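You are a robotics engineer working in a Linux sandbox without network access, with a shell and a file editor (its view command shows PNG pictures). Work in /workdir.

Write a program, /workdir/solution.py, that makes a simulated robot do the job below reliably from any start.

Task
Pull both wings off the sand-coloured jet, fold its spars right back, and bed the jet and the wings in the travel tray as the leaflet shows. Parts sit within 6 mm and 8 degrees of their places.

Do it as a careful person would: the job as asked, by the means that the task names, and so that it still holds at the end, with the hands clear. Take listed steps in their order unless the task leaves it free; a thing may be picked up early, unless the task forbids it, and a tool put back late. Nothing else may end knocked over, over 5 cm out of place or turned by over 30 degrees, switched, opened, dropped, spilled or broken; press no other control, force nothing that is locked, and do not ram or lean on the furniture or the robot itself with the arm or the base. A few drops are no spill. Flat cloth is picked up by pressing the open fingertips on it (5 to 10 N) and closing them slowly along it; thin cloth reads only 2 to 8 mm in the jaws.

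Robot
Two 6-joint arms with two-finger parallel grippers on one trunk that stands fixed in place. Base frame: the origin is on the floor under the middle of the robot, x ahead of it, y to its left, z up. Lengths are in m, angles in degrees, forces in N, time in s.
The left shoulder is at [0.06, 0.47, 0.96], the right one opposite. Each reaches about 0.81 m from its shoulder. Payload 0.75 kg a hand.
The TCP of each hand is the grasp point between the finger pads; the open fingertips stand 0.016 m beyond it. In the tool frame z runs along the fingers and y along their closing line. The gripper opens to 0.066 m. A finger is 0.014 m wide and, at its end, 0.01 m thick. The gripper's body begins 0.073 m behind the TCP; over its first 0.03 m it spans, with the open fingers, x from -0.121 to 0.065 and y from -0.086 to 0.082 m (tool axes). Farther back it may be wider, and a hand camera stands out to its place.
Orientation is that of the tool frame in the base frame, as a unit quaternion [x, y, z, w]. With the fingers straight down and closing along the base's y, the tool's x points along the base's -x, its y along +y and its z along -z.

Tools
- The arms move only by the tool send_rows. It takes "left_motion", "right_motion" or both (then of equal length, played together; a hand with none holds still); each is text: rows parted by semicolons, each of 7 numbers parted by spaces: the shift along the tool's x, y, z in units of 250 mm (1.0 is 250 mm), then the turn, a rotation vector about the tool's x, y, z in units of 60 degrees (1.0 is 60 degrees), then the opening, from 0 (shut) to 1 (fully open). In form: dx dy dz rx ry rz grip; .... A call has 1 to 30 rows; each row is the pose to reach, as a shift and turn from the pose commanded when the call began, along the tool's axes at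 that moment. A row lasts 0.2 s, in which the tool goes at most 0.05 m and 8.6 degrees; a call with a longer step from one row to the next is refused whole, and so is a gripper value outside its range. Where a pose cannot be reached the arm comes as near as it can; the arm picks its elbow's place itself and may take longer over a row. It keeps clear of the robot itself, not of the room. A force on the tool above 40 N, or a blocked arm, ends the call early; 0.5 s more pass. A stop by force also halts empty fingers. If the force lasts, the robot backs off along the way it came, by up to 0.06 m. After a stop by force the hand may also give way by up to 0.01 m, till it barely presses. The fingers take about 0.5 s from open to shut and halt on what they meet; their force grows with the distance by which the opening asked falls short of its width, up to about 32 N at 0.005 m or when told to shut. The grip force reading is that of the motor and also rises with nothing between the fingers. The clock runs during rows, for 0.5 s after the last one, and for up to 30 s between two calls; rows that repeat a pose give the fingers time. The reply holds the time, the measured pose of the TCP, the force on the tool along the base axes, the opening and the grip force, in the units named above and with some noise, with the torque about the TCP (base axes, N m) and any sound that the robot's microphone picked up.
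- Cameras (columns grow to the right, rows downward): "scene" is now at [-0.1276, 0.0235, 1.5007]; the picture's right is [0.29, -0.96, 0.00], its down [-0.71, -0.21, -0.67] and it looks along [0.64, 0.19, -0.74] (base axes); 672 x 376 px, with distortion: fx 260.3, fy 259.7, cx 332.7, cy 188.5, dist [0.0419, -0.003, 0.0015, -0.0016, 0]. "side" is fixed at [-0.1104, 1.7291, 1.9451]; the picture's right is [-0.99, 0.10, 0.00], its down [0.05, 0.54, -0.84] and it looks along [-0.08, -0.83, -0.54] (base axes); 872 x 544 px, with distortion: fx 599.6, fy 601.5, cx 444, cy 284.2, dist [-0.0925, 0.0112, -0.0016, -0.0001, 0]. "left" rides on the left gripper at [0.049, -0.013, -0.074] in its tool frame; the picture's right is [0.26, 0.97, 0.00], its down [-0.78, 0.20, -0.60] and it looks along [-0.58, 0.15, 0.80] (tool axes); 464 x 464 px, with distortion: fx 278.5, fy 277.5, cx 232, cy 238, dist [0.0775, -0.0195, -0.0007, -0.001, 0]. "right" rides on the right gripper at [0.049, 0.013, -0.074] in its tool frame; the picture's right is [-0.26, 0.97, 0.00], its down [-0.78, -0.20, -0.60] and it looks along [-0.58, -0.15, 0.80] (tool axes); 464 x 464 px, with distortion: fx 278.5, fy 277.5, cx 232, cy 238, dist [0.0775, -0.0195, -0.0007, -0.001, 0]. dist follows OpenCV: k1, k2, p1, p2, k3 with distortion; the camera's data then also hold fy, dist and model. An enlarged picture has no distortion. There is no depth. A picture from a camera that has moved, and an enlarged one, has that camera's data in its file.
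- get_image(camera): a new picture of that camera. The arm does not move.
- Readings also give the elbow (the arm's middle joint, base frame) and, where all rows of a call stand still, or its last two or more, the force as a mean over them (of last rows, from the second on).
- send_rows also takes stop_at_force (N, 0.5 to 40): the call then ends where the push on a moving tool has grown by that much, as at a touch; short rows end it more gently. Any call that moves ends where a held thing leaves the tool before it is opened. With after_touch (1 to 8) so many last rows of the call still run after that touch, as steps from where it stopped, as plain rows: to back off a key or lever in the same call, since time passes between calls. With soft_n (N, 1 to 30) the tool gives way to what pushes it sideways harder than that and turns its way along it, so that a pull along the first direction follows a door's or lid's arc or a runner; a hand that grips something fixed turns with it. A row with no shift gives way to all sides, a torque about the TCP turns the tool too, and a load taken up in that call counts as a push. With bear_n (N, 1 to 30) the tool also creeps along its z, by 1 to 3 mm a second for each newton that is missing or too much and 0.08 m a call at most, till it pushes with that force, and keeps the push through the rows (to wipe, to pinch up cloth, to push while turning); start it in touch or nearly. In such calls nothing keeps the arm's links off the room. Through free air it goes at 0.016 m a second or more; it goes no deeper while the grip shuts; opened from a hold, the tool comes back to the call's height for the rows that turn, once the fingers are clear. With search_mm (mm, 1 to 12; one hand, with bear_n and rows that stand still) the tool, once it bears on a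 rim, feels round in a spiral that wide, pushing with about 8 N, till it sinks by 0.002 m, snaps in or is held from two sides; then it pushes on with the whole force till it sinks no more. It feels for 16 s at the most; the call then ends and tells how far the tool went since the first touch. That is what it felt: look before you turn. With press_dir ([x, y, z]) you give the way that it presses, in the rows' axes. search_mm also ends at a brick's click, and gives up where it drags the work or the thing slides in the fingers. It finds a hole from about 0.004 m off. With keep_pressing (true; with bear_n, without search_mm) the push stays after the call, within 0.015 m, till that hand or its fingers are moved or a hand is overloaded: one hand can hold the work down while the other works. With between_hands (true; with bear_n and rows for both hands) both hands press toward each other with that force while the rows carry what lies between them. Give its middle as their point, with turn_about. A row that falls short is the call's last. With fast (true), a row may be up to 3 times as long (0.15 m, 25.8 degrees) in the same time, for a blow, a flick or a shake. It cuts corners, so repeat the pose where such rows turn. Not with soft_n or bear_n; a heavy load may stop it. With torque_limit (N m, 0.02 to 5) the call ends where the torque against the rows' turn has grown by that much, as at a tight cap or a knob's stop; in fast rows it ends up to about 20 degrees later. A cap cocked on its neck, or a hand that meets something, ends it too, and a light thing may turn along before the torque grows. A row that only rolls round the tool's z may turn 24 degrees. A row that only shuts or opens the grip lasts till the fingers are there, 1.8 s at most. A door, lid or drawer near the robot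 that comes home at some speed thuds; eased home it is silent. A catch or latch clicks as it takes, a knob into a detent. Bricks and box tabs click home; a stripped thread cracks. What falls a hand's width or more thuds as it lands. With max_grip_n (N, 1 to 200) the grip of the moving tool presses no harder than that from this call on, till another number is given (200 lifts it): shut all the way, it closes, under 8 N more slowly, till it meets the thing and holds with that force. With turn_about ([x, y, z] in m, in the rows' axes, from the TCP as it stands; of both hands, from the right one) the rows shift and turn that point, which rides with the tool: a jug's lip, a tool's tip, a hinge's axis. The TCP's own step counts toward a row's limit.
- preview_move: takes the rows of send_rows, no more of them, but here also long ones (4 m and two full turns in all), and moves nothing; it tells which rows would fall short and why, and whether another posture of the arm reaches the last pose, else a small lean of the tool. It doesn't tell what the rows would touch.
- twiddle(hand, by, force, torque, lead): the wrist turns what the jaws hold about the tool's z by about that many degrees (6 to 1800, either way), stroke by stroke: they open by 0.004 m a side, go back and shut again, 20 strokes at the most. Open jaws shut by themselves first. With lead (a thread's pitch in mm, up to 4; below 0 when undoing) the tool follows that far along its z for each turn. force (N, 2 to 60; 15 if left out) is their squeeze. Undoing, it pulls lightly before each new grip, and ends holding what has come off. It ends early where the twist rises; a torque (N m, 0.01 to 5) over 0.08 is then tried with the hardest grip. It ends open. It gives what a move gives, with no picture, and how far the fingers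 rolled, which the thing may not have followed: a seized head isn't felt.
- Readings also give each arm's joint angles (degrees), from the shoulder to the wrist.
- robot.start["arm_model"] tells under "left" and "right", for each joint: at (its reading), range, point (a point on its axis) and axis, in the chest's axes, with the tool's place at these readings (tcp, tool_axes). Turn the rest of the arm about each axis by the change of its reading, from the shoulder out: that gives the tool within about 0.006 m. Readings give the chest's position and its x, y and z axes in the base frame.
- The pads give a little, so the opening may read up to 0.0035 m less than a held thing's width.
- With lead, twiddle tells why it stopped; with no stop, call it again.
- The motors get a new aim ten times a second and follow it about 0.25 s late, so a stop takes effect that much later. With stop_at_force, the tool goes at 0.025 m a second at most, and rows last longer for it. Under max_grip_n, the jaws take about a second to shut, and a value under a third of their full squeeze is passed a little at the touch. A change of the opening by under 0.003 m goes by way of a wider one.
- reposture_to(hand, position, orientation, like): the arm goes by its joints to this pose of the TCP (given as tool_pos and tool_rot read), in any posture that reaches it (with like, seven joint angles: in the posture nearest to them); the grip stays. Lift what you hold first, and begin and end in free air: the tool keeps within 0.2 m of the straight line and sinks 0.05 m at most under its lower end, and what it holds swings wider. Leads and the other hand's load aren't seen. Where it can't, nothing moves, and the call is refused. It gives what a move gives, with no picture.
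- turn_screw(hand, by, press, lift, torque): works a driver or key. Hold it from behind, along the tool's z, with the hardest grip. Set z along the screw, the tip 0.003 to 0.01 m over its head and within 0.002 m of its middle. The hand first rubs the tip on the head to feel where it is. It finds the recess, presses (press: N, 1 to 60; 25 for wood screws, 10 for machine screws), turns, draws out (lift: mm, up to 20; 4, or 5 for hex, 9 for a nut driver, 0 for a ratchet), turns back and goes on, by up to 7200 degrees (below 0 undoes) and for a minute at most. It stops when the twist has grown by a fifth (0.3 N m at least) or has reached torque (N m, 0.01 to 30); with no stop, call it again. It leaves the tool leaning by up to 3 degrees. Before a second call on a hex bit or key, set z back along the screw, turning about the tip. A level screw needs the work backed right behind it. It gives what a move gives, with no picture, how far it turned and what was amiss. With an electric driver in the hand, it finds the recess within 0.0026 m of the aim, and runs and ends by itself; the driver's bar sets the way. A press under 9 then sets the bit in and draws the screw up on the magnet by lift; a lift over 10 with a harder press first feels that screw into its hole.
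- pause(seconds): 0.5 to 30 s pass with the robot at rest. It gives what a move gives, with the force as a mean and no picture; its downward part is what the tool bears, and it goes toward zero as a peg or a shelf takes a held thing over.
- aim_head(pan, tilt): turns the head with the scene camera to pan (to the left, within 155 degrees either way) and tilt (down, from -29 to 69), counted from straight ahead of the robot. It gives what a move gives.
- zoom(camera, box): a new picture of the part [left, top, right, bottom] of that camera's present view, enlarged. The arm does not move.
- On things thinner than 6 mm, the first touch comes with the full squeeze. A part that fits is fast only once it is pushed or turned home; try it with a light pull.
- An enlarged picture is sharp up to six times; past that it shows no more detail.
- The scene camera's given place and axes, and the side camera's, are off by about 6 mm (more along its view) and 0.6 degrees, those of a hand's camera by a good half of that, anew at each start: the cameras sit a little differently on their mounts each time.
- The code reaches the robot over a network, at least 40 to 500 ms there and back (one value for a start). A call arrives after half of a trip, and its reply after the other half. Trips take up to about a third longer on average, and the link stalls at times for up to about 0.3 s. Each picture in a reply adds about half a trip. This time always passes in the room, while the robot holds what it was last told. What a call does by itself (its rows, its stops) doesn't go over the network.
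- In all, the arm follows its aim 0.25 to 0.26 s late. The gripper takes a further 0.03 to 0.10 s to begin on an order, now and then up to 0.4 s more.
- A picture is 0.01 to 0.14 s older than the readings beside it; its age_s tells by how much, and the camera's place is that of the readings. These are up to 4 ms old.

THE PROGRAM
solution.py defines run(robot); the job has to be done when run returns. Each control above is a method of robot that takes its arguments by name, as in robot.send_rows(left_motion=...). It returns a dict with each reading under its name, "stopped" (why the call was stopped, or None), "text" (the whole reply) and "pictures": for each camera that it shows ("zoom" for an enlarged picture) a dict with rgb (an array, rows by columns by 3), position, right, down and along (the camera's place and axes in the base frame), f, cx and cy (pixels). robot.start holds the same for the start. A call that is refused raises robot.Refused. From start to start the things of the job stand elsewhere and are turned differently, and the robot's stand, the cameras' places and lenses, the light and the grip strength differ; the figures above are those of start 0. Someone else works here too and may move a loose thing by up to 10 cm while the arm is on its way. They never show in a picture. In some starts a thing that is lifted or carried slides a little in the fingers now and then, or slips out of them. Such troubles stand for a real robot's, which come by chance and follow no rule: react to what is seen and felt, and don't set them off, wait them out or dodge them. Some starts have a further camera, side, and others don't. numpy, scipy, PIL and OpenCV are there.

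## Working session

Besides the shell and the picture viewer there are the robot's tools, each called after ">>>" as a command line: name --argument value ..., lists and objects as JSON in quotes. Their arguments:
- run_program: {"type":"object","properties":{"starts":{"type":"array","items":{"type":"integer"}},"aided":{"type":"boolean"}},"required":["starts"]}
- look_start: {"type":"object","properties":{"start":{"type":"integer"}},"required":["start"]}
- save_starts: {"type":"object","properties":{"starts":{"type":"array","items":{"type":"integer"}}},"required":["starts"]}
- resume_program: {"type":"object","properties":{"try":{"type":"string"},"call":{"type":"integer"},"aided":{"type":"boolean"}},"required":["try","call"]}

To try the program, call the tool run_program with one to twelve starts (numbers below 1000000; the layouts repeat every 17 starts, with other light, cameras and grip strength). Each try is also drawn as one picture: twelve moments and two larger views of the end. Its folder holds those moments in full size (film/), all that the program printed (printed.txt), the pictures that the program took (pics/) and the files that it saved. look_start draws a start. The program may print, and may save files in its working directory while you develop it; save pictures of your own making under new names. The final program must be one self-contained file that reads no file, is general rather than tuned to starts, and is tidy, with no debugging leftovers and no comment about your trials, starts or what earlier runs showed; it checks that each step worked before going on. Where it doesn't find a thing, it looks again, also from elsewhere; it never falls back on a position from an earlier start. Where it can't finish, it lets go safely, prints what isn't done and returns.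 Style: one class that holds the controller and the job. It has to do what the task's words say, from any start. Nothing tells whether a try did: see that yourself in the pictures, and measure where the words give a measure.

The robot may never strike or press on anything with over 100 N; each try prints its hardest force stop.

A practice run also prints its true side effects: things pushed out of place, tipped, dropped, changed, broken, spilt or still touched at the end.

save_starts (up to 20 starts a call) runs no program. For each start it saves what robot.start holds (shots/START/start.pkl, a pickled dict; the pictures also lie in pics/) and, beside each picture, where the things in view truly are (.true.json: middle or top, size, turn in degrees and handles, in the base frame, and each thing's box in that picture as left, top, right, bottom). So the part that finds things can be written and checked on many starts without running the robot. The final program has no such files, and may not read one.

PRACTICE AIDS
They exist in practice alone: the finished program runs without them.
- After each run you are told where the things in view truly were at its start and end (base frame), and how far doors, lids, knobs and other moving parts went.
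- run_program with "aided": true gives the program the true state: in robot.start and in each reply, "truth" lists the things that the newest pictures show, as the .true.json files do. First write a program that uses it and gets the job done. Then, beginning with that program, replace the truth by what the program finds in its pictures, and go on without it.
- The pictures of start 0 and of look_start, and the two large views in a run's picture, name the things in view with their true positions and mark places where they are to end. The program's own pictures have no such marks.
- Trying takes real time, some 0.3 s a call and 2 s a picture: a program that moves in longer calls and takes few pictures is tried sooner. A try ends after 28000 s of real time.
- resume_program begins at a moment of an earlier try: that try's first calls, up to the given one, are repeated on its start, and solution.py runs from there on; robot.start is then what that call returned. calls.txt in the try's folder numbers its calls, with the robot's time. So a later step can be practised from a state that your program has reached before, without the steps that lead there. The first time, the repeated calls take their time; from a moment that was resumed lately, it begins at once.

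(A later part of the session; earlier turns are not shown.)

```bash
cd /workdir; cat src/00_head.py src/10_models.py src/30_grips.py
```

```text
"""Pack the model jet: wings off, spars back, jet and wings into the travel tray.

Lengths are in millimetres and poses are 4 x 4 matrices. The working frame is the board's: its
origin lies in the middle of the cutting mat, x points away from the robot, y to its left, z up.
Every picture is registered to the mat's grid and the tray, which also calibrates the arm that
took it. The parts are found and followed by matching their outlines in these pictures.
"""
from collections import Counter
from contextlib import suppress
from functools import lru_cache, partial
from itertools import product
from types import SimpleNamespace as Record

import cv2
import numpy as np
from scipy.ndimage import gaussian_filter1d
from scipy.spatial import ConvexHull, cKDTree
from scipy.spatial.transform import Rotation

UP = np.array([0.0, 0.0, 1.0])
MOST_STEPS = 22
JOLTS = np.vstack([np.eye(6), -np.eye(6)]) * (10, 10, 10, 10, 10, 8)


# ---------------------------------------------------------------- poses

def shift(x=0.0, y=0.0, z=0.0):
    pose = np.eye(4)
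    pose[:3, 3] = x, y, z
    return pose


def turn(axis, degrees):
    pose = np.eye(4)
    i, j = {"x": (1, 2), "y": (2, 0), "z": (0, 1)}[axis]
    pose[i, i] = pose[j, j] = np.cos(np.radians(degrees))
    pose[j, i] = np.sin(np.radians(degrees))
    pose[i, j] = -pose[j, i]
    return pose


def frame(axes, origin):
    pose = np.eye(4)
    pose[:3, :3], pose[:3, 3] = axes, origin
    return pose


def inverse(pose):
    return frame(pose[:3, :3].T, -pose[:3, 3] @ pose[:3, :3])


def place(pose, points):
    return np.asarray(points, float) @ pose[:3, :3].T + pose[:3, 3]


def unit(vectors):
    return vectors / (np.linalg.norm(vectors, axis=-1, keepdims=True) + 1e-12)


def nudge(pose, step):
    """Shift a pose by step[:3] and turn it about its own origin by step[3:] (degrees)."""
    spin = Rotation.from_rotvec(step[3:], degrees=True).as_matrix()
    return frame(spin @ pose[:3, :3], pose[:3, 3] + step[:3])


def gap(start, goal):
    """The step that nudges start onto goal."""
    spin = Rotation.from_matrix(goal[:3, :3] @ start[:3, :3].T).as_rotvec(degrees=True)
    return np.r_[goal[:3, 3] - start[:3, 3], spin]


def apart(start, goal):
    """Distance and angle between two poses."""
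    return np.linalg.norm(gap(start, goal).reshape(2, 3), axis=1)


def heading(pose):
    return np.degrees(np.arctan2(pose[1, 0], pose[0, 0]))


def levelled(pose):
    return shift(*pose[:3, 3]) @ turn("z", heading(pose))


def lean(pose):
    """How far a pose's z axis is from the vertical."""
    return np.degrees(np.arccos(min(1.0, abs(pose[2, 2]))))


# ---------------------------------------------------------------- the arms

UPPER_ARM, FOREARM, WRIST, ELBOW_SET = 305.94, 300.0, 200.0, 11.31
JOINT_LOW = np.array([-120, -90, 26, -110, 8, -168])
JOINT_HIGH = np.array([120, 66, 165, 110, 122, 168])
FULL_OPENING, FINGERTIP = 66.0, 16.0
DOWN = turn("y", 180)
STAND_FRONT, STAND_TOP = 174.0, 844.0

# By how much friction holds each joint back from its command, turning back and turning onward.
JOINT_LAG = np.array([[-0.15, -1.8, -0.75, -0.12, -0.1, -0.15], [0.13, -0.25, -0.1, 0.15, 0.2, 0.15]])
JOINT_CLOSE = np.array([0.04, 0.05, 0.07, 0.15, 0.12, 0.2])

# Spread of an arm's unknown errors: its foot's pose, joint zeros, tool shift and joint slack.
ARM_SPREAD = np.r_[8, 8, 8, 0.3, 0.3, 0.7, 0.7, 1, 1.2, 3, 3, 3, 3, 2, 2,
                   0.12, 0.2, 0.2, 0.4, 0.4, 0.4]


def forward(joints):
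    """The tool's pose, seen from the shoulder."""
    waist, shoulder, elbow, roll, pitch, twist = joints
    return (turn("z", waist) @ turn("y", shoulder + ELBOW_SET) @ shift(z=UPPER_ARM)
            @ turn("y", elbow - ELBOW_SET) @ shift(z=FOREARM)
            @ turn("z", roll) @ turn("y", pitch) @ turn("z", twist) @ shift(z=WRIST))


def backward(poses):
    """The joints for tool poses seen from the shoulder; out of reach, the arm is stretched."""
    x, y, z = np.moveaxis(poses[..., :3, 3] - WRIST * poses[..., :3, 2], -1, 0)
    bend = np.arccos(np.clip((x * x + y * y + z * z - UPPER_ARM ** 2 - FOREARM ** 2)
                             / (2 * UPPER_ARM * FOREARM), -1, 1))
    rise = np.arctan2(np.hypot(x, y), z) - np.arctan2(FOREARM * np.sin(bend),
                                                      UPPER_ARM + FOREARM * np.cos(bend))
    waist = np.arctan2(y, x)
    along = np.stack([np.cos(waist) * np.sin(rise + bend), np.sin(waist) * np.sin(rise + bend),
                      np.cos(rise + bend)], -1)
    across = np.stack([-np.sin(waist), np.cos(waist), 0 * waist], -1)
    rest = np.stack([np.cross(across, along), across, along], -2) @ poses[..., :3, :3]
    joints = [waist, rise, bend, np.arctan2(rest[..., 1, 2], rest[..., 0, 2]),
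              np.arccos(np.clip(rest[..., 2, 2], -1, 1)), np.arctan2(rest[..., 2, 1], -rest[..., 2, 0])]
    return np.degrees(np.stack(joints, -1)) + [0, -ELBOW_SET, ELBOW_SET, 0, 0, 0]


def parking(side):
    return shift(260, side * 470, 1040) @ DOWN


def tool_at(tips, along, closing):
    """The tool's pose from its fingertips' place, the fingers' direction and their closing line."""
    along = unit(along)
    closing = unit(closing - along * (closing @ along))
    return frame(np.c_[np.cross(closing, along), closing, along], tips - FINGERTIP * along)


def slanted(bearing, angle):
    """The direction that leans by an angle from the vertical toward a bearing."""
    return (turn("z", bearing) @ turn("y", angle))[:3, 2]


# ---------------------------------------------------------------- shapes

def edges(chain, channel, spacing=5.0, closed=False, inside=None, facing=None):
    """Samples along a chain of edges. The channel is brighter on the chain's left, seen from
    above, or on the side of the point inside; with facing, the chain shows from that side only."""
    chain = np.array(list(chain) + list(chain[:1]) * closed, float)
    points, tangents = [], []
    for start, end in zip(chain[:-1], chain[1:]):
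        count = max(1, round(np.linalg.norm(end - start) / spacing))
        points.append(start + np.outer((np.arange(count) + 0.5) / count, end - start))
        tangents.append(np.tile(unit(end - start), (count, 1)))
    points, tangents = np.vstack(points), np.vstack(tangents)
    inward = np.cross(UP, tangents) if inside is None else unit(np.array(inside) - points)
    return Record(channel=channel, points=points, tangents=tangents, inward=inward,
                  facing=np.zeros_like(points) + (0 if facing is None else facing))


def merged(groups):
    """Join edge samples into one group for each channel."""
    return [Record(channel=channel, **{key: np.vstack([vars(group)[key] for group in groups
                                                       if group.channel == channel])
                                       for key in ("points", "tangents", "inward", "facing")})
            for channel in sorted({group.channel for group in groups})]


def moved(pose, groups):
    axes = pose[:3, :3].T
    return [Record(channel=group.channel, points=place(pose, group.points),
                   tangents=group.tangents @ axes, inward=group.inward @ axes,
                   facing=group.facing @ axes) for group in groups]


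def solid(corners):
    """A convex solid: its corners, its face planes and points spread over its skin."""
    corners = np.array(corners, float)
    hull = ConvexHull(corners)
    skin = []
    for triangle in corners[hull.simplices]:
        count = int(np.linalg.norm(triangle - np.roll(triangle, 1, 0), axis=1).max() / 4) + 1
        a, b = np.triu_indices(count + 1)
        skin.append(np.c_[a, b - a, count - b] @ triangle / count)
    skin = np.vstack(skin)
    skin = skin[np.unique(np.round(skin / 3.5), axis=0, return_index=True)[1]]
    return Record(corners=corners, planes=np.unique(hull.equations.round(4), axis=0),
                  skin=np.vstack([skin, corners]))


def prism(outline, bottom, top):
    return solid([(x, y, z) for x, y in outline for z in (bottom, top)])


def block(xs, ys, zs):
    return solid(list(product(xs, ys, zs)))


def rectangle(xs, ys, z):
    return [(xs[0], ys[0], z), (xs[1], ys[0], z), (xs[1], ys[1], z), (xs[0], ys[1], z)]


def depth(solids, points):
    """How far points lie outside the nearest of some solids (below zero: inside)."""
    return np.min([(points @ each.planes[:, :3].T + each.planes[:, 3]).max(-1)
                   for each in solids], axis=0)


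def hidden(solids, points, eye, margin):
    """Which points the solids, grown by the margin, hide from the eye."""
    result = np.zeros(len(points), bool)
    rays = eye - points
    start = 7.0 / np.linalg.norm(rays, axis=1)
    for each in solids:
        height = points @ each.planes[:, :3].T + each.planes[:, 3] - margin
        slope = rays @ each.planes[:, :3].T + 1e-9
        crossing = -height / slope
        enter = np.where(slope < 0, crossing, -np.inf).max(1)
        leave = np.where(slope > 0, crossing, np.inf).min(1)
        result |= np.maximum(enter, start) < np.minimum(leave, 1)
    return result


MIRROR = np.diag([-1.0, 1, 1, 1])


def carried(pose, solids):
    """Solids moved or mirrored by a pose."""
    return [Record(corners=place(pose, each.corners), skin=place(pose, each.skin),
                   planes=each.planes @ inverse(pose)) for each in solids]


def both_sides(solids):
    return solids + carried(MIRROR, solids)


def skin_of(pose, solids):
    return place(pose, np.vstack([each.skin for each in solids]))


def clearance(pose, solids, points):
    """How far some solids at a pose stay from the points, up to 30 mm."""
    local = place(inverse(pose), points)
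    least = 30.0
    for each in solids:
        near = ((local > each.corners.min(0) - least) & (local < each.corners.max(0) + least)).all(1)
        if near.any():
            least = min(least, depth([each], local[near]).min())
    return least

# The cutting mat; the top and the near edge of the table under it; the wall on the right.
MAT, MAT_COLOUR = np.array([168.0, 428.0]), np.array([79.0, 89.0, 104.0])
TABLE, TABLE_EDGE, WALL = -10.0, -205.0, -635.0
MAT_EDGES = [edges(rectangle((-168, 168), (-428, 428), 0)[::-1], "warm", 8, closed=True)]
GRID = merged([edges([(x, -410, 0), (x, 410, 0)], "line", 12) for x in [*range(-150, 151, 20), 162]]
              + [edges([(-150, y, 0), (150, y, 0)], "line", 12)
                 for y in [*range(-410, 411, 20), -422, 422]])

# The tray, about its middle on the mat. The jet's nose and the wings' tips point along its y.
TRAY, TRAY_ON_MAT = np.array([123.0, 205.0]), shift(-20, -215)
TRAY_FLOOR, TRAY_RIM, BED_HEIGHT = 7.0, 27.0, 18.0
BED_OUTLINE = [(98, 66.8), (103.3, 197.6), (77.6, 183.1), (37, 80), (77.8, 64.9)]
TRAY_WALLS = ([block((-123, 123), (end * 201, end * 205), (0, TRAY_RIM)) for end in (-1, 1)]
              + both_sides([block((119, 123), (-205, 205), (0, TRAY_RIM))]))
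TRAY_SOLIDS = TRAY_WALLS + both_sides(
    [block((32, 108), (88, 96.5), (0, BED_HEIGHT)), block((60, 110), (159, 167.5), (0, BED_HEIGHT))]
    + [block((x - 3, x + 3), (y - 3, y + 3), (0, 25)) for x, y in
       ((35.5, 92.3), (104.8, 92.3), (63.2, 163.2), (106.9, 163.2), (60.7, 67))])
TRAY_SPACE = [block((-123, 123), (-205, 205), (0, TRAY_RIM))]
TRAY_PLAN = [(rectangle((-127, 127), (-209, 209), 0), 1), (rectangle((-112, 112), (-194, 194), 0), -0.15)]
JET_BED = shift(z=TRAY_FLOOR)
WING_BEDS = {side: shift(side * 70.4, 131.2, BED_HEIGHT + 2.5) @ turn("z", side * 90)
             for side in (-1, 1)}

# The room behind the tray, where the leaflet stands.
LEAFLET_SPACE = [solid([(x, y, z) for y in (-420, 90) for x, z in
                        ((205, -10), (270, 275), (420, 275), (420, -10))])]


def tray_edges():
    def on_floor(outline):
        return [(x, y, 6.5) for x, y in outline]
    half = [edges(on_floor(BED_OUTLINE), "light", 4, closed=True),
            edges(on_floor([(118.7, 200), (118.7, -200)]), "warm", 6, facing=(-1, 0, 0)),
            edges(on_floor([(0, 200), (118, 200)]), "warm", 6, facing=(0, -1, 0)),
            edges(on_floor([(118, -201), (0, -201)]), "warm", 6, facing=(0, 1, 0)),
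            edges([(119, 202.8, 25.7), (0, 202.8, 25.7)], "warm", 6, facing=(0, -1, 0)),
            edges(rectangle((39.5, 61.5), (-74, -39.4), 13.5), "light", 5, closed=True),
            edges([(0, 74, 13.5), (12.7, 74, 13.5), (12.7, 100.5, 13.5), (0, 100.5, 13.5)], "light", 5)]
    return merged(half + moved(MIRROR, half))


TRAY_EDGES = tray_edges()

# The jet, about the middle of its footprint: x to starboard, y forward.
DECK = [(23.8, -80.7, 51.5), (46.1, -67.8, 51.8), (52.6, -59.3, 52.4), (68.5, -19.1, 49.5),
        (35.7, 58.8, 47.8), (15.9, 58.8, 48.6)]
TAILPLANE = [(x, y, 37.3) for x, y in ((47.7, -166.5), (55.1, -180.8), (102.1, -189), (111, -181.6),
                                       (108.7, -173), (49, -106.1))]
JET_PATCHES = [[(10.7, 45.5, 58.6), (0, 45.4, 61)], [(39.3, -113.3, 46.1), (27.4, -84.8, 47.5)],
               [(9.1, -182.3, 40.1), (17.1, -155.5, 43)],
               [(18.8, 1, 53), (28.6, 1, 53), (28.6, -9.7, 53), (18.8, -9.7, 53), (18.8, 1, 53)],
               [(21.3, 45.7, 50.7), (28.1, 45.7, 50.7), (28.1, 26, 52.1), (21.3, 26, 52.1),
                (21.3, 45.7, 50.7)]]
JET_SEAMS = [[(42.3, -20, 53), (42.3, -62, 52.7)], [(23.2, -38, 53.3), (23.2, -76, 52.5)],
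             [(24, -37, 52.8), (57, -37.8, 52.2)], [(24, -55.9, 52.8), (50, -55.8, 52.2)],
             [(0, -95.1, 49.8), (26, -95.1, 49)]]
JET_SOLIDS = (
    [solid([(side * x, y, z) for side in (-1, 1) for x, y, top in DECK[1:5] for z in (42, top + 1)]),
     solid([(side * x, y, z) for side in (-1, 1) for x, y, z in
            ((46, -165, 20), (46, -165, 40), (46, -60, 47), (14, -60, 54), (40, -60, 20),
             (35, 50, 22), (35, 50, 45), (9, -186, 40), (9, -186, 36))]),
     solid([(side * x, y, z) for side in (-1, 1) for x, y, z in
            ((6, -55, 53), (15, 47, 52), (8, 47, 64), (6, 85, 69), (6, 118, 65), (15, 125, 45),
             (15, 47, 35), (10, 47, 28), (10, 125, 28), (8, 160, 44), (8, 160, 30), (1, 190, 33))]),
     block((-5, 5), (80, 94), (0, 30))]
    + both_sides([solid([(x, y, z + rise) for x, y, z in TAILPLANE for rise in (-1.5, 1.5)]),
                  solid([(x + side, y, z) for side in (-2, 2) for x, y, z in
                         ((28.4, -108, 50), (28, -170, 44), (35, -190, 100), (35, -168, 100))]),
                  block((46, 55), (-68, -48), (0, 40))]))


def jet_edges():
    half = ([edges(chain, "warm", 4) for chain in (DECK, TAILPLANE, *JET_PATCHES)]
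            + [edges(seam, "seam", 5) for seam in JET_SEAMS])
    return merged(half + moved(MIRROR, half))


JET_EDGES = jet_edges()
JET_PLAN = [(rectangle((-75, 75), (-100, 190), 0), -0.4)] + [
    (place(mirror, outline), 1) for mirror in (np.eye(4), MIRROR)
    for outline in ([(0, -185, 0), (22, -160, 0), *DECK, (0, 45, 0)], TAILPLANE)]

# The starboard fin's root, and the starboard spar about its pivot; it folds clockwise.
FIN = shift(28.4, 0, 50) @ turn("y", 7.5)
WHEELS = [(0, 87, 0), (-50.5, -57, 0), (50.5, -57, 0)]
SPAR_PIVOT, SPAR_FOLD = (56.0, -43.0, 47.0), 48.0
SPAR = [(2, -10.9), (59.8, -20.1), (63.2, -4.1), (8, 11.1)]
SPAR_TOUCH, SPAR_FRONT = (50.0, -0.5, 0.0), np.array([0.265, 0.964, 0.0])
SPAR_SOLIDS = [prism(SPAR, -2, 2)]
SPAR_EDGES = [edges([(x, y, 1.3) for x, y in SPAR], "light", 3)]

# The starboard wing, about its middle, in the jet's axes. Its edges are sharp, its top is
# sand-coloured with dark seams, and its underside is plain grey.
WING = [(-66.6, -27.3), (67.8, -32.6), (58.8, -12.7), (51.1, -6.9), (-51.8, 33.3), (-67.0, -9.0)]
WING_SEAMS = [[(-50, 25.5), (49.6, -11)], [(-62, -12.1), (57, -22.7)], [(-55, -4.2), (-38, -5.3)],
              [(-31.8, -8), (-31.8, -26)], [(-15.4, -9), (-16, -17)], [(8, -14), (8.7, -28)],
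              [(49.8, -12), (52.3, -27)]]
WING_SOLIDS = [solid([(x, y, 0) for x, y in WING]
                     + [(0.9 * x, 0.6 * y - 3, z) for x, y in WING for z in (-2.5, 2.5)])]
WING_EDGES = merged(
    [edges([(x, y, 0) for x, y in WING], channel, 4, True, (0, -10, 0), (0, 0, face))
     for channel, face in (("warm", 1), ("light", -1))]
    + [edges([(x, y, 1.2) for x, y in seam], "seam", 4, facing=UP) for seam in WING_SEAMS])
WING_FACE = np.array([(x, y, 0) for x, y in product(range(-64, 65, 5), range(-32, 33, 5))
                      if cv2.pointPolygonTest(np.float32(WING), (x, y), True) > 2], float)
WING_SWEEP, WING_ON_MAT, WING_ON_SPAR = 11.7, 2.5, shift(64, -13)
SIDES = {-1: "port", 1: "starboard"}


def handed(side):
    """Makes a starboard part into that of the given side."""
    return MIRROR if side < 0 else np.eye(4)


def spar_frame(side, angle):
    return handed(side) @ shift(*SPAR_PIVOT) @ turn("z", -angle)


def new_tray(pose):
    return Record(name="tray", pose=pose, solids=TRAY_SOLIDS, edges=TRAY_EDGES)


def new_jet(pose, spars):
    solids = [each for side in SIDES for each in carried(spar_frame(side, spars[side]), SPAR_SOLIDS)]
    return Record(name="jet", pose=pose, spars=spars, solids=JET_SOLIDS + solids, edges=JET_EDGES)


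def new_wing(side, pose):
    return Record(name=SIDES[side] + " wing", side=side, pose=pose,
                  solids=carried(handed(side), WING_SOLIDS), edges=moved(handed(side), WING_EDGES))


# The hand, in the tool's frame.
FINGER = [solid([(x, y, z) for z, back, front, thickness in
                 ((FINGERTIP, -7, 7, 9), (-50, -32, 26, 30), (-73, -32, 26, 30))
                 for x in (back, front) for y in (0, thickness)])]
HAND_BODY = [block((-30, 22), (-86, 86), (-73, -99)), block((-45, 30), (-38, 38), (-99, -215)),
             block((-121, -45), (-24, 24), (-93, -138))]
HAND_CAMERA = [block((22, 65), (-30, -2), (-68, -100))]


@lru_cache(maxsize=None)
def hand_solids(side, opening):
    """The two fingers, then the rest of the left (side 1) or the right hand."""
    across = np.diag([1.0, -1, 1, 1])
    finger = carried(shift(y=opening / 2), FINGER)
    return (finger + carried(across, finger) + HAND_BODY
            + (HAND_CAMERA if side > 0 else carried(across, HAND_CAMERA)))


@lru_cache(maxsize=None)
def hand_points(side, opening):
    solids = hand_solids(side, opening)
    return np.vstack([each.corners for each in solids] + [skin_of(np.eye(4), solids)[::25]])


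def finger_edges(opening):
    """The fingers' outline as the hand's camera sees it, in the tool's frame."""
    groups = []
    for side in (-1, 1):
        def at(x, y, z):
            return x, side * (opening / 2 + y), z
        inside = at(0, 6, -5)
        groups += [edges([at(3.5, 0, 16), at(-3.5, 0, 16)], "dark", 1.5, inside=inside),
                   edges([at(-5.6, 0.2, 14), at(-18.5, 3.8, -22)], "dark", 3, inside=inside),
                   edges([at(5.3, 2.9, 13.7), at(10.6, 14.4, -12.5)], "dark", 3, inside=inside)]
    return merged(groups)



# ---------------------------------------------------------------- grips and resting places

STATIONS, OUTWARD = (-30, -20, -8, 5, 22), (-42, -30)
PITCHES, HARDEST = (*OUTWARD, -15, 0, 10, 18, 25, 33, 40, 47), 200.0


def wing_grips(side, face, room, stations, pitches=PITCHES):
    """Grips across a wing's chord, coming at its top (face 1) or its underside, with some room
    beyond its edges. The fingertips are at a station along its span, and the hand is pitched to its
    root. As the wing tapers, it is the fingers' corners on the root's side that must pass its edges."""
    span, chord = (handed(side) @ turn("z", -WING_SWEEP))[:3, :2].T
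    grips = []
    for station, pitch, way, deep in product(stations, pitches, (-1, 1), {False, room > 12}):
        sine, cosine = np.sin(np.radians(pitch)), np.cos(np.radians(pitch))
        raised = 10 * max(0, -sine)
        bite = min(room, 4.5 + 4.5 * deep + raised)
        tips = place(handed(side), (station, -8.5 - 0.21 * station, face * (5 * abs(sine) - bite)))
        width = 41.7 - 0.33 * station
        grips.append(Record(key=(side, station, pitch, way), width=width, force=20.0,
                            pose=tool_at(tips, sine * span - face * cosine * UP, way * chord),
                            opening=min(FULL_OPENING, width + 18),
                            cost=(pitch / 40) ** 2 + ((station + 8) / 35) ** 2 + (not deep)
                            + 12 * (bite - raised < 1.5)))
    return grips


def changed(grip, **changes):
    return Record(**{**vars(grip), **changes})


def pulling_grips(side):
    """Hard grips near a wing's tip."""
    return [changed(grip, force=HARDEST) for grip in wing_grips(side, 1, 20, [42], (-15, 0, 10, 18, 25, 33))]


def fin_grips(least_pitch=-90):
    """Grips low on the jet's fins. They bear its weight best with the hand pitched to the tail."""
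    grips = []
    for side, way, (pitch, y, z, cost) in product(SIDES, (-1, 1), (
            (-20, -158, -2, 2.5), (0, -148, -4, 1.5), (20, -142, -3, 0.8), (35, -137, -2, 0),
            (45, -136, -1, 0.1))):
        fin = handed(side) @ FIN
        along = fin[:3, :3] @ -slanted(-90, pitch)
        grips.append(Record(key=(0, side, pitch, way), width=2.2, force=HARDEST, opening=26.0,
                            pose=tool_at(place(fin, (0, y, z)), along, way * side * fin[:3, 0]),
                            cost=cost + (way < 0)))
    return [grip for grip in grips if grip.key[2] >= least_pitch]


def spots_on_mat(feet, height):
    """Level poses all over the mat at which some feet stand on it."""
    poses = np.array([shift(x, y, height) @ turn("z", angle) for x, y, angle in
                      product(range(-160, 141, 20), range(0, 401, 20), range(0, 360, 15))])
    return poses[(np.abs(spread_over(poses, feet)[..., :2]) < MAT - 8).all((1, 2))]


def spread_over(poses, points):
    """The points of a thing at each of many poses."""
    return np.asarray(points, float) @ poses[:, :3, :3].transpose(0, 2, 1) + poses[:, None, :3, 3]


def fingertips(pose, opening):
    return place(pose, rectangle((-5, 5), (-opening / 2 - 7, opening / 2 + 7), FINGERTIP))


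def corners_of(thing):
    return np.vstack([each.corners for each in thing.solids])


def cheapest_chain(cost, final):
    """The cheapest chain of (option, spot) pairs, picking and putting by turns, from spot 0 to a
    spot with a final cost. The cost of each option at each spot is given; each leg adds its own."""
    values = [final]
    for _ in range(3):
        onward = (cost + values[-1]).min(1, keepdims=True)
        values.append(np.minimum(final, (cost + onward).min(0) + 2.5))
    chain, spot = [], 0
    while np.isfinite(values[-1][spot]) and values.pop()[spot] < final[spot]:
        option = int((cost[:, spot] + (cost + values[-1]).min(1)).argmin())
        chain.append((option, spot))
        spot = int((cost[option] + values[-1]).argmin())
        chain.append((option, spot))
    return chain
```

```bash
cd /workdir; cat src/20_vision.py src/40_robot.py
```

```text
# ---------------------------------------------------------------- pictures

def read_view(picture):
    """A picture with its lens and its camera's reported pose."""
    left, _, right = np.linalg.svd(np.array([picture[key] for key in ("right", "down", "along")]).T)
    return Record(rgb=picture["rgb"].astype(np.float32), screens=[],
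                  size=np.array(picture["rgb"].shape[1::-1]),
                  pose=frame(left @ right, 1000 * np.array(picture["position"])),
                  focus=np.array([picture["f"], picture.get("fy", picture["f"])]),
                  middle=np.array([picture["cx"], picture["cy"]]),
                  bend=np.array(picture.get("dist", [0.0] * 5), float))


def colour_gains(view):
    """The gains that give the mat its own colour, or None where too little of it shows."""
    points = plan_points((0, 210), (160, 210), 0, 8).reshape(-1, 3)
    colours = sample(cv2.blur(view.rgb, (3, 3)), project(view, points[shown(view, points)]))
    colours = colours[colours.min(1) > 45]
    if len(colours) < 300:
        return None
    blueness = colours[:, 2] / colours[:, 0]
    return MAT_COLOUR / np.median(colours[blueness > np.percentile(blueness, 95) - 0.2], axis=0)


def develop(view, gains):
    """Work out the channels in which edges and colours are looked for."""
    rgb = view.rgb * np.float32(gains)
    red, green, blue = cv2.split(rgb)
    soft = cv2.GaussianBlur(green, (0, 0), 1.0)
    floor, roof = (cv2.morphologyEx(soft, kind, np.ones((9, 9)))
                   for kind in (cv2.MORPH_OPEN, cv2.MORPH_CLOSE))
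    view.yellow = cv2.GaussianBlur((green - blue) / (green + blue + 20), (0, 0), 1.5)
    mat = cv2.dilate(cv2.morphologyEx(view.yellow, cv2.MORPH_OPEN, np.ones((5, 5))),
                     np.ones((5, 5))) < -0.038
    glare = np.clip((cv2.blur(view.rgb[..., 1], (3, 3)) - 235) / 15, 0, 1)
    view.sand = np.clip(np.minimum((view.yellow - 0.058) / 0.02, (soft - 45) / 15), glare - 1, 1)
    view.grey = np.clip(np.minimum((0.022 - view.yellow) / 0.012, (floor - 125) / 25), -1, 1 - glare / 2)
    view.line = np.minimum(1.5 * (soft - floor) / (floor + 15), 0.8) * mat
    view.seam = np.minimum(0.8 * (roof - soft) / (roof + 15), 0.15) * (view.yellow > 0.03)
    view.light, view.dark = green / 150, -np.log(rgb.mean(2) + 8) / 2
    view.warm = np.maximum(((red + green) / 2 - blue) / 70, 1.7 * glare - 1)


def project(view, points):
    local = place(inverse(view.pose), points)
    x, y = np.moveaxis(local[..., :2] / np.maximum(local[..., 2:], 1.0), -1, 0)
    k1, k2, p1, p2, _ = view.bend
    r2 = np.minimum(x * x + y * y, 2.2)
    grow = 1 + k1 * r2 + k2 * r2 * r2
    return np.stack([x * grow + 2 * p1 * x * y + p2 * (r2 + 2 * x * x),
                     y * grow + 2 * p2 * x * y + p1 * (r2 + 2 * y * y)], -1) * view.focus + view.middle


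def rays(view, pixels):
    flat = (np.reshape(pixels, (-1, 1, 2)) - view.middle) / view.focus
    flat = cv2.undistortPoints(flat, np.eye(3), view.bend)[:, 0]
    return unit(np.c_[flat, np.ones(len(flat))] @ view.pose[:3, :3].T)


def sample(image, pixels):
    flat = pixels.reshape(-1, 2).astype(np.float32)
    padded = np.pad(flat, ((0, 1000 - len(flat) % 1000), (0, 0))).reshape(-1, 1000, 2)
    values = cv2.remap(image, padded, None, cv2.INTER_LINEAR)
    return values.reshape(-1, *image.shape[2:])[:len(flat)].reshape(pixels.shape[:-1] + image.shape[2:])


def plan_points(middle, half, height, cell):
    """A square raster of points at one height; its columns run along x and its rows along y."""
    xs, ys = (np.arange(-reach, reach + 1e-6, cell) + centre for centre, reach in zip(middle, half))
    return np.stack([*np.meshgrid(xs, ys), np.full((len(ys), len(xs)), float(height))], -1)


def shown(view, points, screens=(), margin=1.5):
    """Which points are in the picture and behind none of the screens, given as (pose, solids)."""
    pixels = project(view, points)
    seen = ((pixels > 3) & (pixels < view.size - 4)).all(1)
    seen &= (points - view.pose[:3, 3]) @ view.pose[:3, 2] > 20
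    for pose, solids in [*view.screens, *screens]:
        into = inverse(pose)
        seen[seen] = ~hidden(solids, place(into, points[seen]), place(into, view.pose[:3, 3]), margin)
    return seen


def visible(view, groups, pose, screens=(), margin=1.5, backdrops=(), within=np.inf):
    """The samples of a model at this pose that the view shows, in the model's frame. An
    outline does not show against the backdrops, which are as light as the model."""
    result, eye = [], view.pose[:3, 3]
    for group, there in zip(groups, moved(pose, groups)):
        keep = ((eye - there.points) * there.facing).sum(1) >= 0
        keep &= np.linalg.norm(eye - there.points, axis=1) < within
        if keep.any():
            keep[keep] = shown(view, there.points[keep], screens, margin)
        if backdrops and group.channel != "seam":
            keep[keep] = shown(view, 2 * there.points[keep] - eye, backdrops, margin)
        if keep.any():
            result.append(Record(channel=group.channel, **{
                key: vars(group)[key][keep] for key in ("points", "tangents", "inward", "facing")}))
    return result


def unscreened(view, screens):
    """The picture's mask: one where none of the screens shows, and zero elsewhere."""
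    mask = np.ones(view.size[::-1], np.float32)
    for pose, solids in [*view.screens, *screens]:
        for each in solids:
            points = place(pose, each.skin[::len(each.skin) // 300 + 1])
            points = np.vstack([points, place(pose, each.corners)])
            points = points[(points - view.pose[:3, 3]) @ view.pose[:3, 2] > 15]
            if len(points) > 2:
                cv2.fillConvexPoly(mask, cv2.convexHull(project(view, points).astype(np.int32)), 0)
    return cv2.erode(mask, np.ones((7, 7)))


def match(view, group, reach):
    """Look across each edge sample, up to reach (mm), for its edge in the picture. Gives the
    planes through the camera in which the edges lie, their strengths and the mm in a pixel."""
    pixels = project(view, group.points)
    along = unit(project(view, group.points + group.tangents) - pixels)
    across = along[:, ::-1] * (-1, 1)
    sideways = ((project(view, group.points + group.inward) - pixels) * across).sum(1)
    across *= np.where(sideways < 0, -1, 1)[:, None]
    grain = (group.points - view.pose[:3, 3]) @ view.pose[:3, 2] / view.focus[0]
    limit = np.maximum(reach / grain, 2.0)
    if group.channel == "line":
        limit = np.minimum(limit, 9 * np.abs(sideways))
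    steps = np.arange(-np.ceil(limit.max()) - 2, np.ceil(limit.max()) + 2.1, 0.5)
    line = pixels[:, None] + across[:, None] * steps[:, None]
    profile = sum(sample(vars(view)[group.channel], line + along[:, None] * k) for k in (-1.5, 0, 1.5))
    if group.channel in ("line", "seam"):
        answer = gaussian_filter1d(profile, 1, axis=1) * (np.abs(sideways) > 0.4)[:, None]
    else:
        answer = gaussian_filter1d(profile, 2, axis=1, order=1) * 3
    peaks = (answer >= np.roll(answer, 1, 1)) & (answer > np.roll(answer, -1, 1))
    nearness = 1 - 0.5 * (steps / limit[:, None]) ** 2
    worth = np.minimum(answer, 0.6 + 0.2 * answer) * peaks * nearness * (nearness > 0.5)
    best = np.clip(worth.argmax(1), 1, len(steps) - 2)
    before, peak, after = (answer[np.arange(len(best)), best + k] for k in (-1, 0, 1))
    offset = steps[best] + np.clip(0.25 * (after - before) / (2 * peak - before - after + 1e-9), -1, 1)
    found = pixels + across * offset[:, None]
    planes = unit(np.cross(rays(view, found), rays(view, found + along)))
    return planes, np.clip((peak - 0.1) / 0.2, 0, 1) * (worth.max(1) > 0), grain


def align(pose, sightings, prior, spread, reaches):
    """Fit a model's pose to its visible edges in some views, given as (view, samples) pairs.
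    Gives the pose, what the pictures tell of it (an information matrix) and each sample's fit."""
    belief = np.linalg.inv(spread)
    told, support = np.zeros((6, 6)), np.zeros(0)
    for reach in reaches:
        found = [(own.points, np.broadcast_to(view.pose[:3, 3], own.points.shape),
                  *match(view, there, reach))
                 for view, groups in sightings for own, there in zip(groups, moved(pose, groups))]
        if not found:
            break
        points, eyes, planes, strength, grain = (np.concatenate(column) for column in zip(*found))
        noise = np.hypot(0.5, 0.6 * grain)
        for _ in range(4):
            there = place(pose, points)
            miss = ((there - eyes) * planes).sum(1)
            slopes = np.c_[planes, np.radians(np.cross(there - pose[:3, 3], planes))]
            weight = strength / (1 + (miss / np.maximum(reach / 3, noise)) ** 2) ** 2
            weight = weight / noise ** 2 * min(0.5, 40 / (strength.sum() + 1))
            told = (slopes * weight[:, None]).T @ slopes
            pull = slopes.T @ (weight * miss) + belief @ gap(prior, pose)
            pose = nudge(pose, -np.linalg.solve(told + belief, pull))
        support = strength * np.exp(-0.5 * (miss / (1.5 * noise)) ** 2)
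    return Record(pose=pose, told=told, support=support,
                  score=support.mean() if len(support) else 0.0)


def grid_turn(view):
    """The turn of a camera (a rotation vector) that makes the lines on the mat square."""
    ends = cv2.createLineSegmentDetector().detect(view.rgb[..., 1].astype(np.uint8))[0]
    ends = np.zeros((0, 2, 2)) if ends is None else ends.reshape(-1, 2, 2).astype(float)
    length = np.linalg.norm(ends[:, 0] - ends[:, 1], axis=1)
    keep = (length > 12) & (sample(view.yellow, ends.mean(1)) < -0.025) if len(ends) else []
    if np.sum(keep) < 15:
        return None
    planes = unit(np.cross(rays(view, ends[keep, 0]), rays(view, ends[keep, 1])))
    length = length[keep]
    trials = Rotation.from_rotvec(list(product(np.arange(-10, 10.1), repeat=3)), degrees=True)
    miss = np.abs(trials.as_matrix()[:, :2] @ planes.T).min(1)
    best = trials[int((np.exp(-0.5 * (miss / 0.015) ** 2) @ length).argmax())]
    for _ in range(8):
        turned = best.apply(planes)
        axes = np.eye(3)[np.abs(turned[:, :2]).argmin(1)]
        miss, slopes = (turned * axes).sum(1), np.cross(turned, axes)
        weighted = slopes.T * length * np.exp(-0.5 * (miss / 0.01) ** 2)
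        best = Rotation.from_rotvec(-np.linalg.solve(weighted @ slopes + 0.1 * np.eye(3),
                                                     weighted @ miss)) * best
    return best.as_rotvec(degrees=True)


def paint(shapes, half, cell, ground=0.0):
    """A plan of some outlines, each given with its value, about the origin."""
    plan = np.full((2 * int(half[1] / cell) + 1, 2 * int(half[0] / cell) + 1), ground, np.float32)
    for outline, value in shapes:
        corners = np.array(outline, float)[:, :2] / cell + np.array(plan.shape[::-1]) // 2
        cv2.fillPoly(plan, [np.round(corners * 16).astype(np.int32)], value, shift=4)
    return plan


def search(evidence, shapes, height, count, angles=range(0, 360, 6)):
    """Level poses at one height where some outlines best cover the evidence in some views,
    given as (view, picture) pairs. Gives (score, pose) pairs, the best first."""
    middle, half, cell = np.array([-20, 20]), np.array([420, 600]), 4
    points = plan_points(middle, half, height, cell)
    plan = sum(sample(picture, project(view, points)) for view, picture in evidence)
    reach = max(np.linalg.norm(np.array(outline)[:, :2], axis=1).max() for outline, _ in shapes) + cell
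    found = []
    for angle in angles:
        pattern = paint([(place(turn("z", angle), outline), value) for outline, value in shapes],
                        (reach, reach), cell)
        _, score, _, corner = cv2.minMaxLoc(cv2.matchTemplate(plan, pattern, cv2.TM_CCORR))
        spot = middle - half + cell * (np.array(corner) + len(pattern) // 2)
        found.append((score, shift(*spot, height) @ turn("z", angle)))
    best = []
    for score, pose in sorted(found, key=lambda pair: -pair[0]):
        if len(best) < count and all((apart(pose, other) > (15, 13)).any() for _, other in best):
            best.append((score, pose))
    return best


def find_board(view):
    """The board's rough pose in a wide view whose camera is given in the robot's base frame."""
    middle, half, cell = np.array([520, 0]), np.array([420, 720]), 6
    shapes = [(rectangle((-168, 168), (-428, 428), 0), -0.35),
              (rectangle((-143, 103), (-420, -10), 0), 0.5),
              (rectangle((-133, 93), (-410, -20), 0), -0.1)]
    best = (-1.0, None)
    for height in range(640, 861, 10):
        plan = sample(np.clip(view.warm, -0.4, 0.4), project(view, plan_points(middle, half, height, cell)))
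        for angle in range(-12, 13, 3):
            pattern = paint([(place(turn("z", angle), outline), value) for outline, value in shapes],
                            MAT + 30, cell, 0.3)
            _, score, _, corner = cv2.minMaxLoc(cv2.matchTemplate(plan, pattern, cv2.TM_CCOEFF_NORMED))
            spot = middle - half + cell * (np.array(corner) + np.array(pattern.shape[::-1]) // 2)
            best = max(best, (score, shift(*spot, height) @ turn("z", angle)), key=lambda pair: pair[0])
    return best


class Trouble(Exception):
    """A step did not work out."""


class NoWay(Trouble):
    """A step cannot be done as things stand."""


class JetPacker:
    """Controls both arms and does the job."""

    def __init__(self, robot):
        self.robot = robot
        self.reply = robot.start
        self.base = np.eye(4)
        self.head = np.eye(4)
        self.gains = {}
        self.wide = None
        self.tray = None
        self.jet = None
        self.wings = {}
        self.spars = {side: 0.0 for side in SIDES}
        self.failures, self.folds, self.tries = Counter(), Counter(), Counter()
        self.left, self.right = self.arms = self.new_arm("left", 1), self.new_arm("right", -1)

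    # ------------------------------------------------------------ where the arms are

    def new_arm(self, name, side):
        arm = Record(name=name, side=side, shoulder=shift(60, side * 470, 960), errors=np.zeros(21),
                     doubt=np.diag(ARM_SPREAD ** 2.0), looked_from=None, load=None,
                     grip=None, hold=None, goal=None, opening=FULL_OPENING, parked=False,
                     trim=np.zeros((2, 6)))
        arm.aim = self.reading(arm)
        arm.mount = inverse(arm.aim) @ self.shoot(name).pose
        arm.camera = arm.mount
        return arm

    def reading(self, arm):
        return frame(Rotation.from_quat(self.reply[arm.name + "_tool_rot"]).as_matrix(),
                     1000 * np.array(self.reply[arm.name + "_tool_pos"]))

    def width(self, arm):
        return 1000 * self.reply[arm.name + "_width"]

    def force(self, arm):
        return np.array(self.reply[arm.name + "_ft_force"])

    def joints(self, arm):
        """The joint readings, refined by the tool's position, which is read more finely."""
        joints = np.delete(self.reply[arm.name + "_joint angles"], 2)
        joints[[0, 3, 5]] *= -arm.side
        spots = np.array([(arm.shoulder @ forward(joints + change))[:3, 3] for change in np.eye(7, 6, -1)])
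        return joints + np.linalg.pinv((spots[1:] - spots[0]).T) @ (self.reading(arm)[:3, 3] - spots[0])

    def true_pose(self, arm, joints, errors=None):
        errors = arm.errors if errors is None else errors
        return (nudge(self.base @ arm.shoulder, errors[:6])
                @ forward(joints + errors[6:12] + errors[15:]) @ shift(*errors[12:15]))

    def tool(self, arm):
        return self.true_pose(arm, self.joints(arm))

    def joints_for(self, arm, pose):
        """The joint readings at which the tool truly has this pose."""
        foot = nudge(self.base @ arm.shoulder, arm.errors[:6])
        return (backward(inverse(foot) @ pose @ shift(*-arm.errors[12:15]))
                - arm.errors[6:12] - arm.errors[15:])

    def reaches(self, arm, pose):
        joints = self.joints_for(arm, pose)
        return bool((joints > JOINT_LOW).all() and (joints < JOINT_HIGH).all())

    def learn(self, arm, slopes, step, noise):
        """A Kalman update of the arm's errors."""
        gain = arm.doubt @ slopes.T @ np.linalg.inv(slopes @ arm.doubt @ slopes.T + noise)
        arm.errors = arm.errors + gain @ step
        arm.doubt = arm.doubt - gain @ slopes @ arm.doubt
        arm.doubt = (arm.doubt + arm.doubt.T) / 2

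    # ------------------------------------------------------------ moving

    def play(self, arm, aims, **options):
        """Send the arm through commanded poses. Tells why, if it did not get to the end."""
        steps = []
        for last, aim in zip([arm.aim] + aims, aims):
            count = int(max(apart(last, aim) / (49, 8.4))) + 1
            steps += [nudge(last, gap(last, aim) * (k + 1) / count) for k in range(count)]
        for first in range(0, len(steps), 30):
            rows = []
            for aim in steps[first:first + 30]:
                step = gap(np.eye(4), inverse(arm.aim) @ aim) / np.repeat([250, 60], 3)
                rows.append(" ".join(f"{value:.5f}" for value in (*step, arm.opening / FULL_OPENING)))
            self.reply = self.robot.send_rows(**{arm.name + "_motion": "; ".join(rows)}, **options)
            arm.aim = aim
            halt = self.reply["stopped"] or ("out of reach" in self.reply["text"] and "out of reach")
            if halt:
                for each in self.arms if self.reply["stopped"] else [arm]:
                    each.aim, each.goal = self.reading(each), self.tool(each)
                if "left the tool" in halt:
                    arm.load = None
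                return halt
        return None

    def move(self, arm, *poses, pace=25.0, **options):
        """Go along straight lines through poses; pace is the longest row. The command of a turning
        joint leads by its friction, and that of a resting joint only by its sag, or it would creep."""
        def command(joints, sense):
            lag = JOINT_LAG + arm.trim
            lag[:, 1] *= np.hypot(*(forward(joints) @ shift(z=-100))[:2, 3]) / 500
            return arm.shoulder @ forward(joints + lag.mean(0) + sense * (lag[1] - lag[0]) / 2)

        aims, last, before, sense = [], arm.goal, self.joints(arm), np.zeros(6)
        for goal in poses:
            count = int(max(apart(last, goal) / (pace, min(6.0, 0.3 * pace + 1)))) + 1
            for part in np.arange(1, count + 1) / count:
                joints = self.joints_for(arm, nudge(last, part * gap(last, goal)))
                turning = np.abs(joints - before) > JOINT_CLOSE
                sense = np.where(turning, np.sign(joints - before), sense)
                before = np.where(turning, joints, before)
                aims.append(command(joints, sense))
            last = goal
        arm.goal = last
        halt = self.play(arm, aims + aims[-1:] * 3 + [command(joints, 0)], **options)
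        if halt:
            raise Trouble(f"the {arm.name} arm halted: {halt}")
        return sense

    def settle(self, arm, pose, within=1.0, tries=6, pace=10.0):
        """Go to a pose and trim the command until the tool is there. Gives the distance left."""
        for _ in range(tries):
            sense = self.move(arm, pose, pace=pace)
            miss = self.joints_for(arm, pose) - self.joints(arm)
            arm.trim = np.clip(arm.trim + 0.7 * miss * [sense < 0, sense > 0], -1.5, 1.5)
            distance, angle = apart(self.tool(arm), pose)
            if distance < within and angle < 0.6 * within + 0.2:
                break
        return distance

    def set_jaws(self, arm, opening, **options):
        arm.opening = float(np.clip(opening, 0, FULL_OPENING))
        if self.play(arm, [arm.aim] * 2, **options):
            self.play(arm, [arm.aim] * 2, **options)
        return self.width(arm)

    def route(self, arm, goal, height):
        """Tool poses that lead up to a height, across with the joints turning evenly, and down."""
        first, last = (np.clip(self.joints_for(arm, shift(z=max(0.0, height - pose[2, 3])) @ pose),
                               JOINT_LOW, JOINT_HIGH) for pose in (self.tool(arm), goal))
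        start, end = self.true_pose(arm, first), self.true_pose(arm, last)
        count = int(max(np.abs(last - first).max() / 5.5, apart(start, end)[0] / 35)) + 2
        poses = []
        for part in np.linspace(0, 1, count):
            pose = self.true_pose(arm, first + part * (last - first))
            pose[2, 3] = max(pose[2, 3], start[2, 3] + part * (end[2, 3] - start[2, 3]))
            poses.append(pose)
        return poses + [goal]

    def travel(self, arm, goal, height=150.0, pace=45.0):
        arm.trim, arm.goal, arm.parked = arm.trim / 2, self.tool(arm), False
        self.move(arm, *self.route(arm, goal, height), pace=pace)
        if apart(self.tool(arm), goal)[0] > 14:
            raise Trouble(f"the {arm.name} arm did not get where it was sent")

    def park(self, arm):
        """Take the arm out of the other arm's and the scene camera's way."""
        if not arm.parked:
            for _ in range(2):
                with suppress(Trouble):
                    self.travel(arm, self.base @ parking(arm.side), height=200)
                    break
            self.reset(arm)

    def begin(self, arm):
        self.play(arm, [shift(z=max(0.0, 1040 - arm.aim[2, 3])) @ arm.aim])
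        self.reset(arm)

    def reset(self, arm):
        """Go to the parking pose by an absolute move, after which the arm's command is known."""
        arm.aim, arm.parked, arm.grip = parking(arm.side), True, None
        self.reply = self.robot.reposture_to(
            hand=arm.name, position=list(arm.aim[:3, 3] / 1000),
            orientation=list(Rotation.from_matrix(arm.aim[:3, :3]).as_quat()))
        if self.reply["stopped"]:
            arm.aim = self.reading(arm)
```

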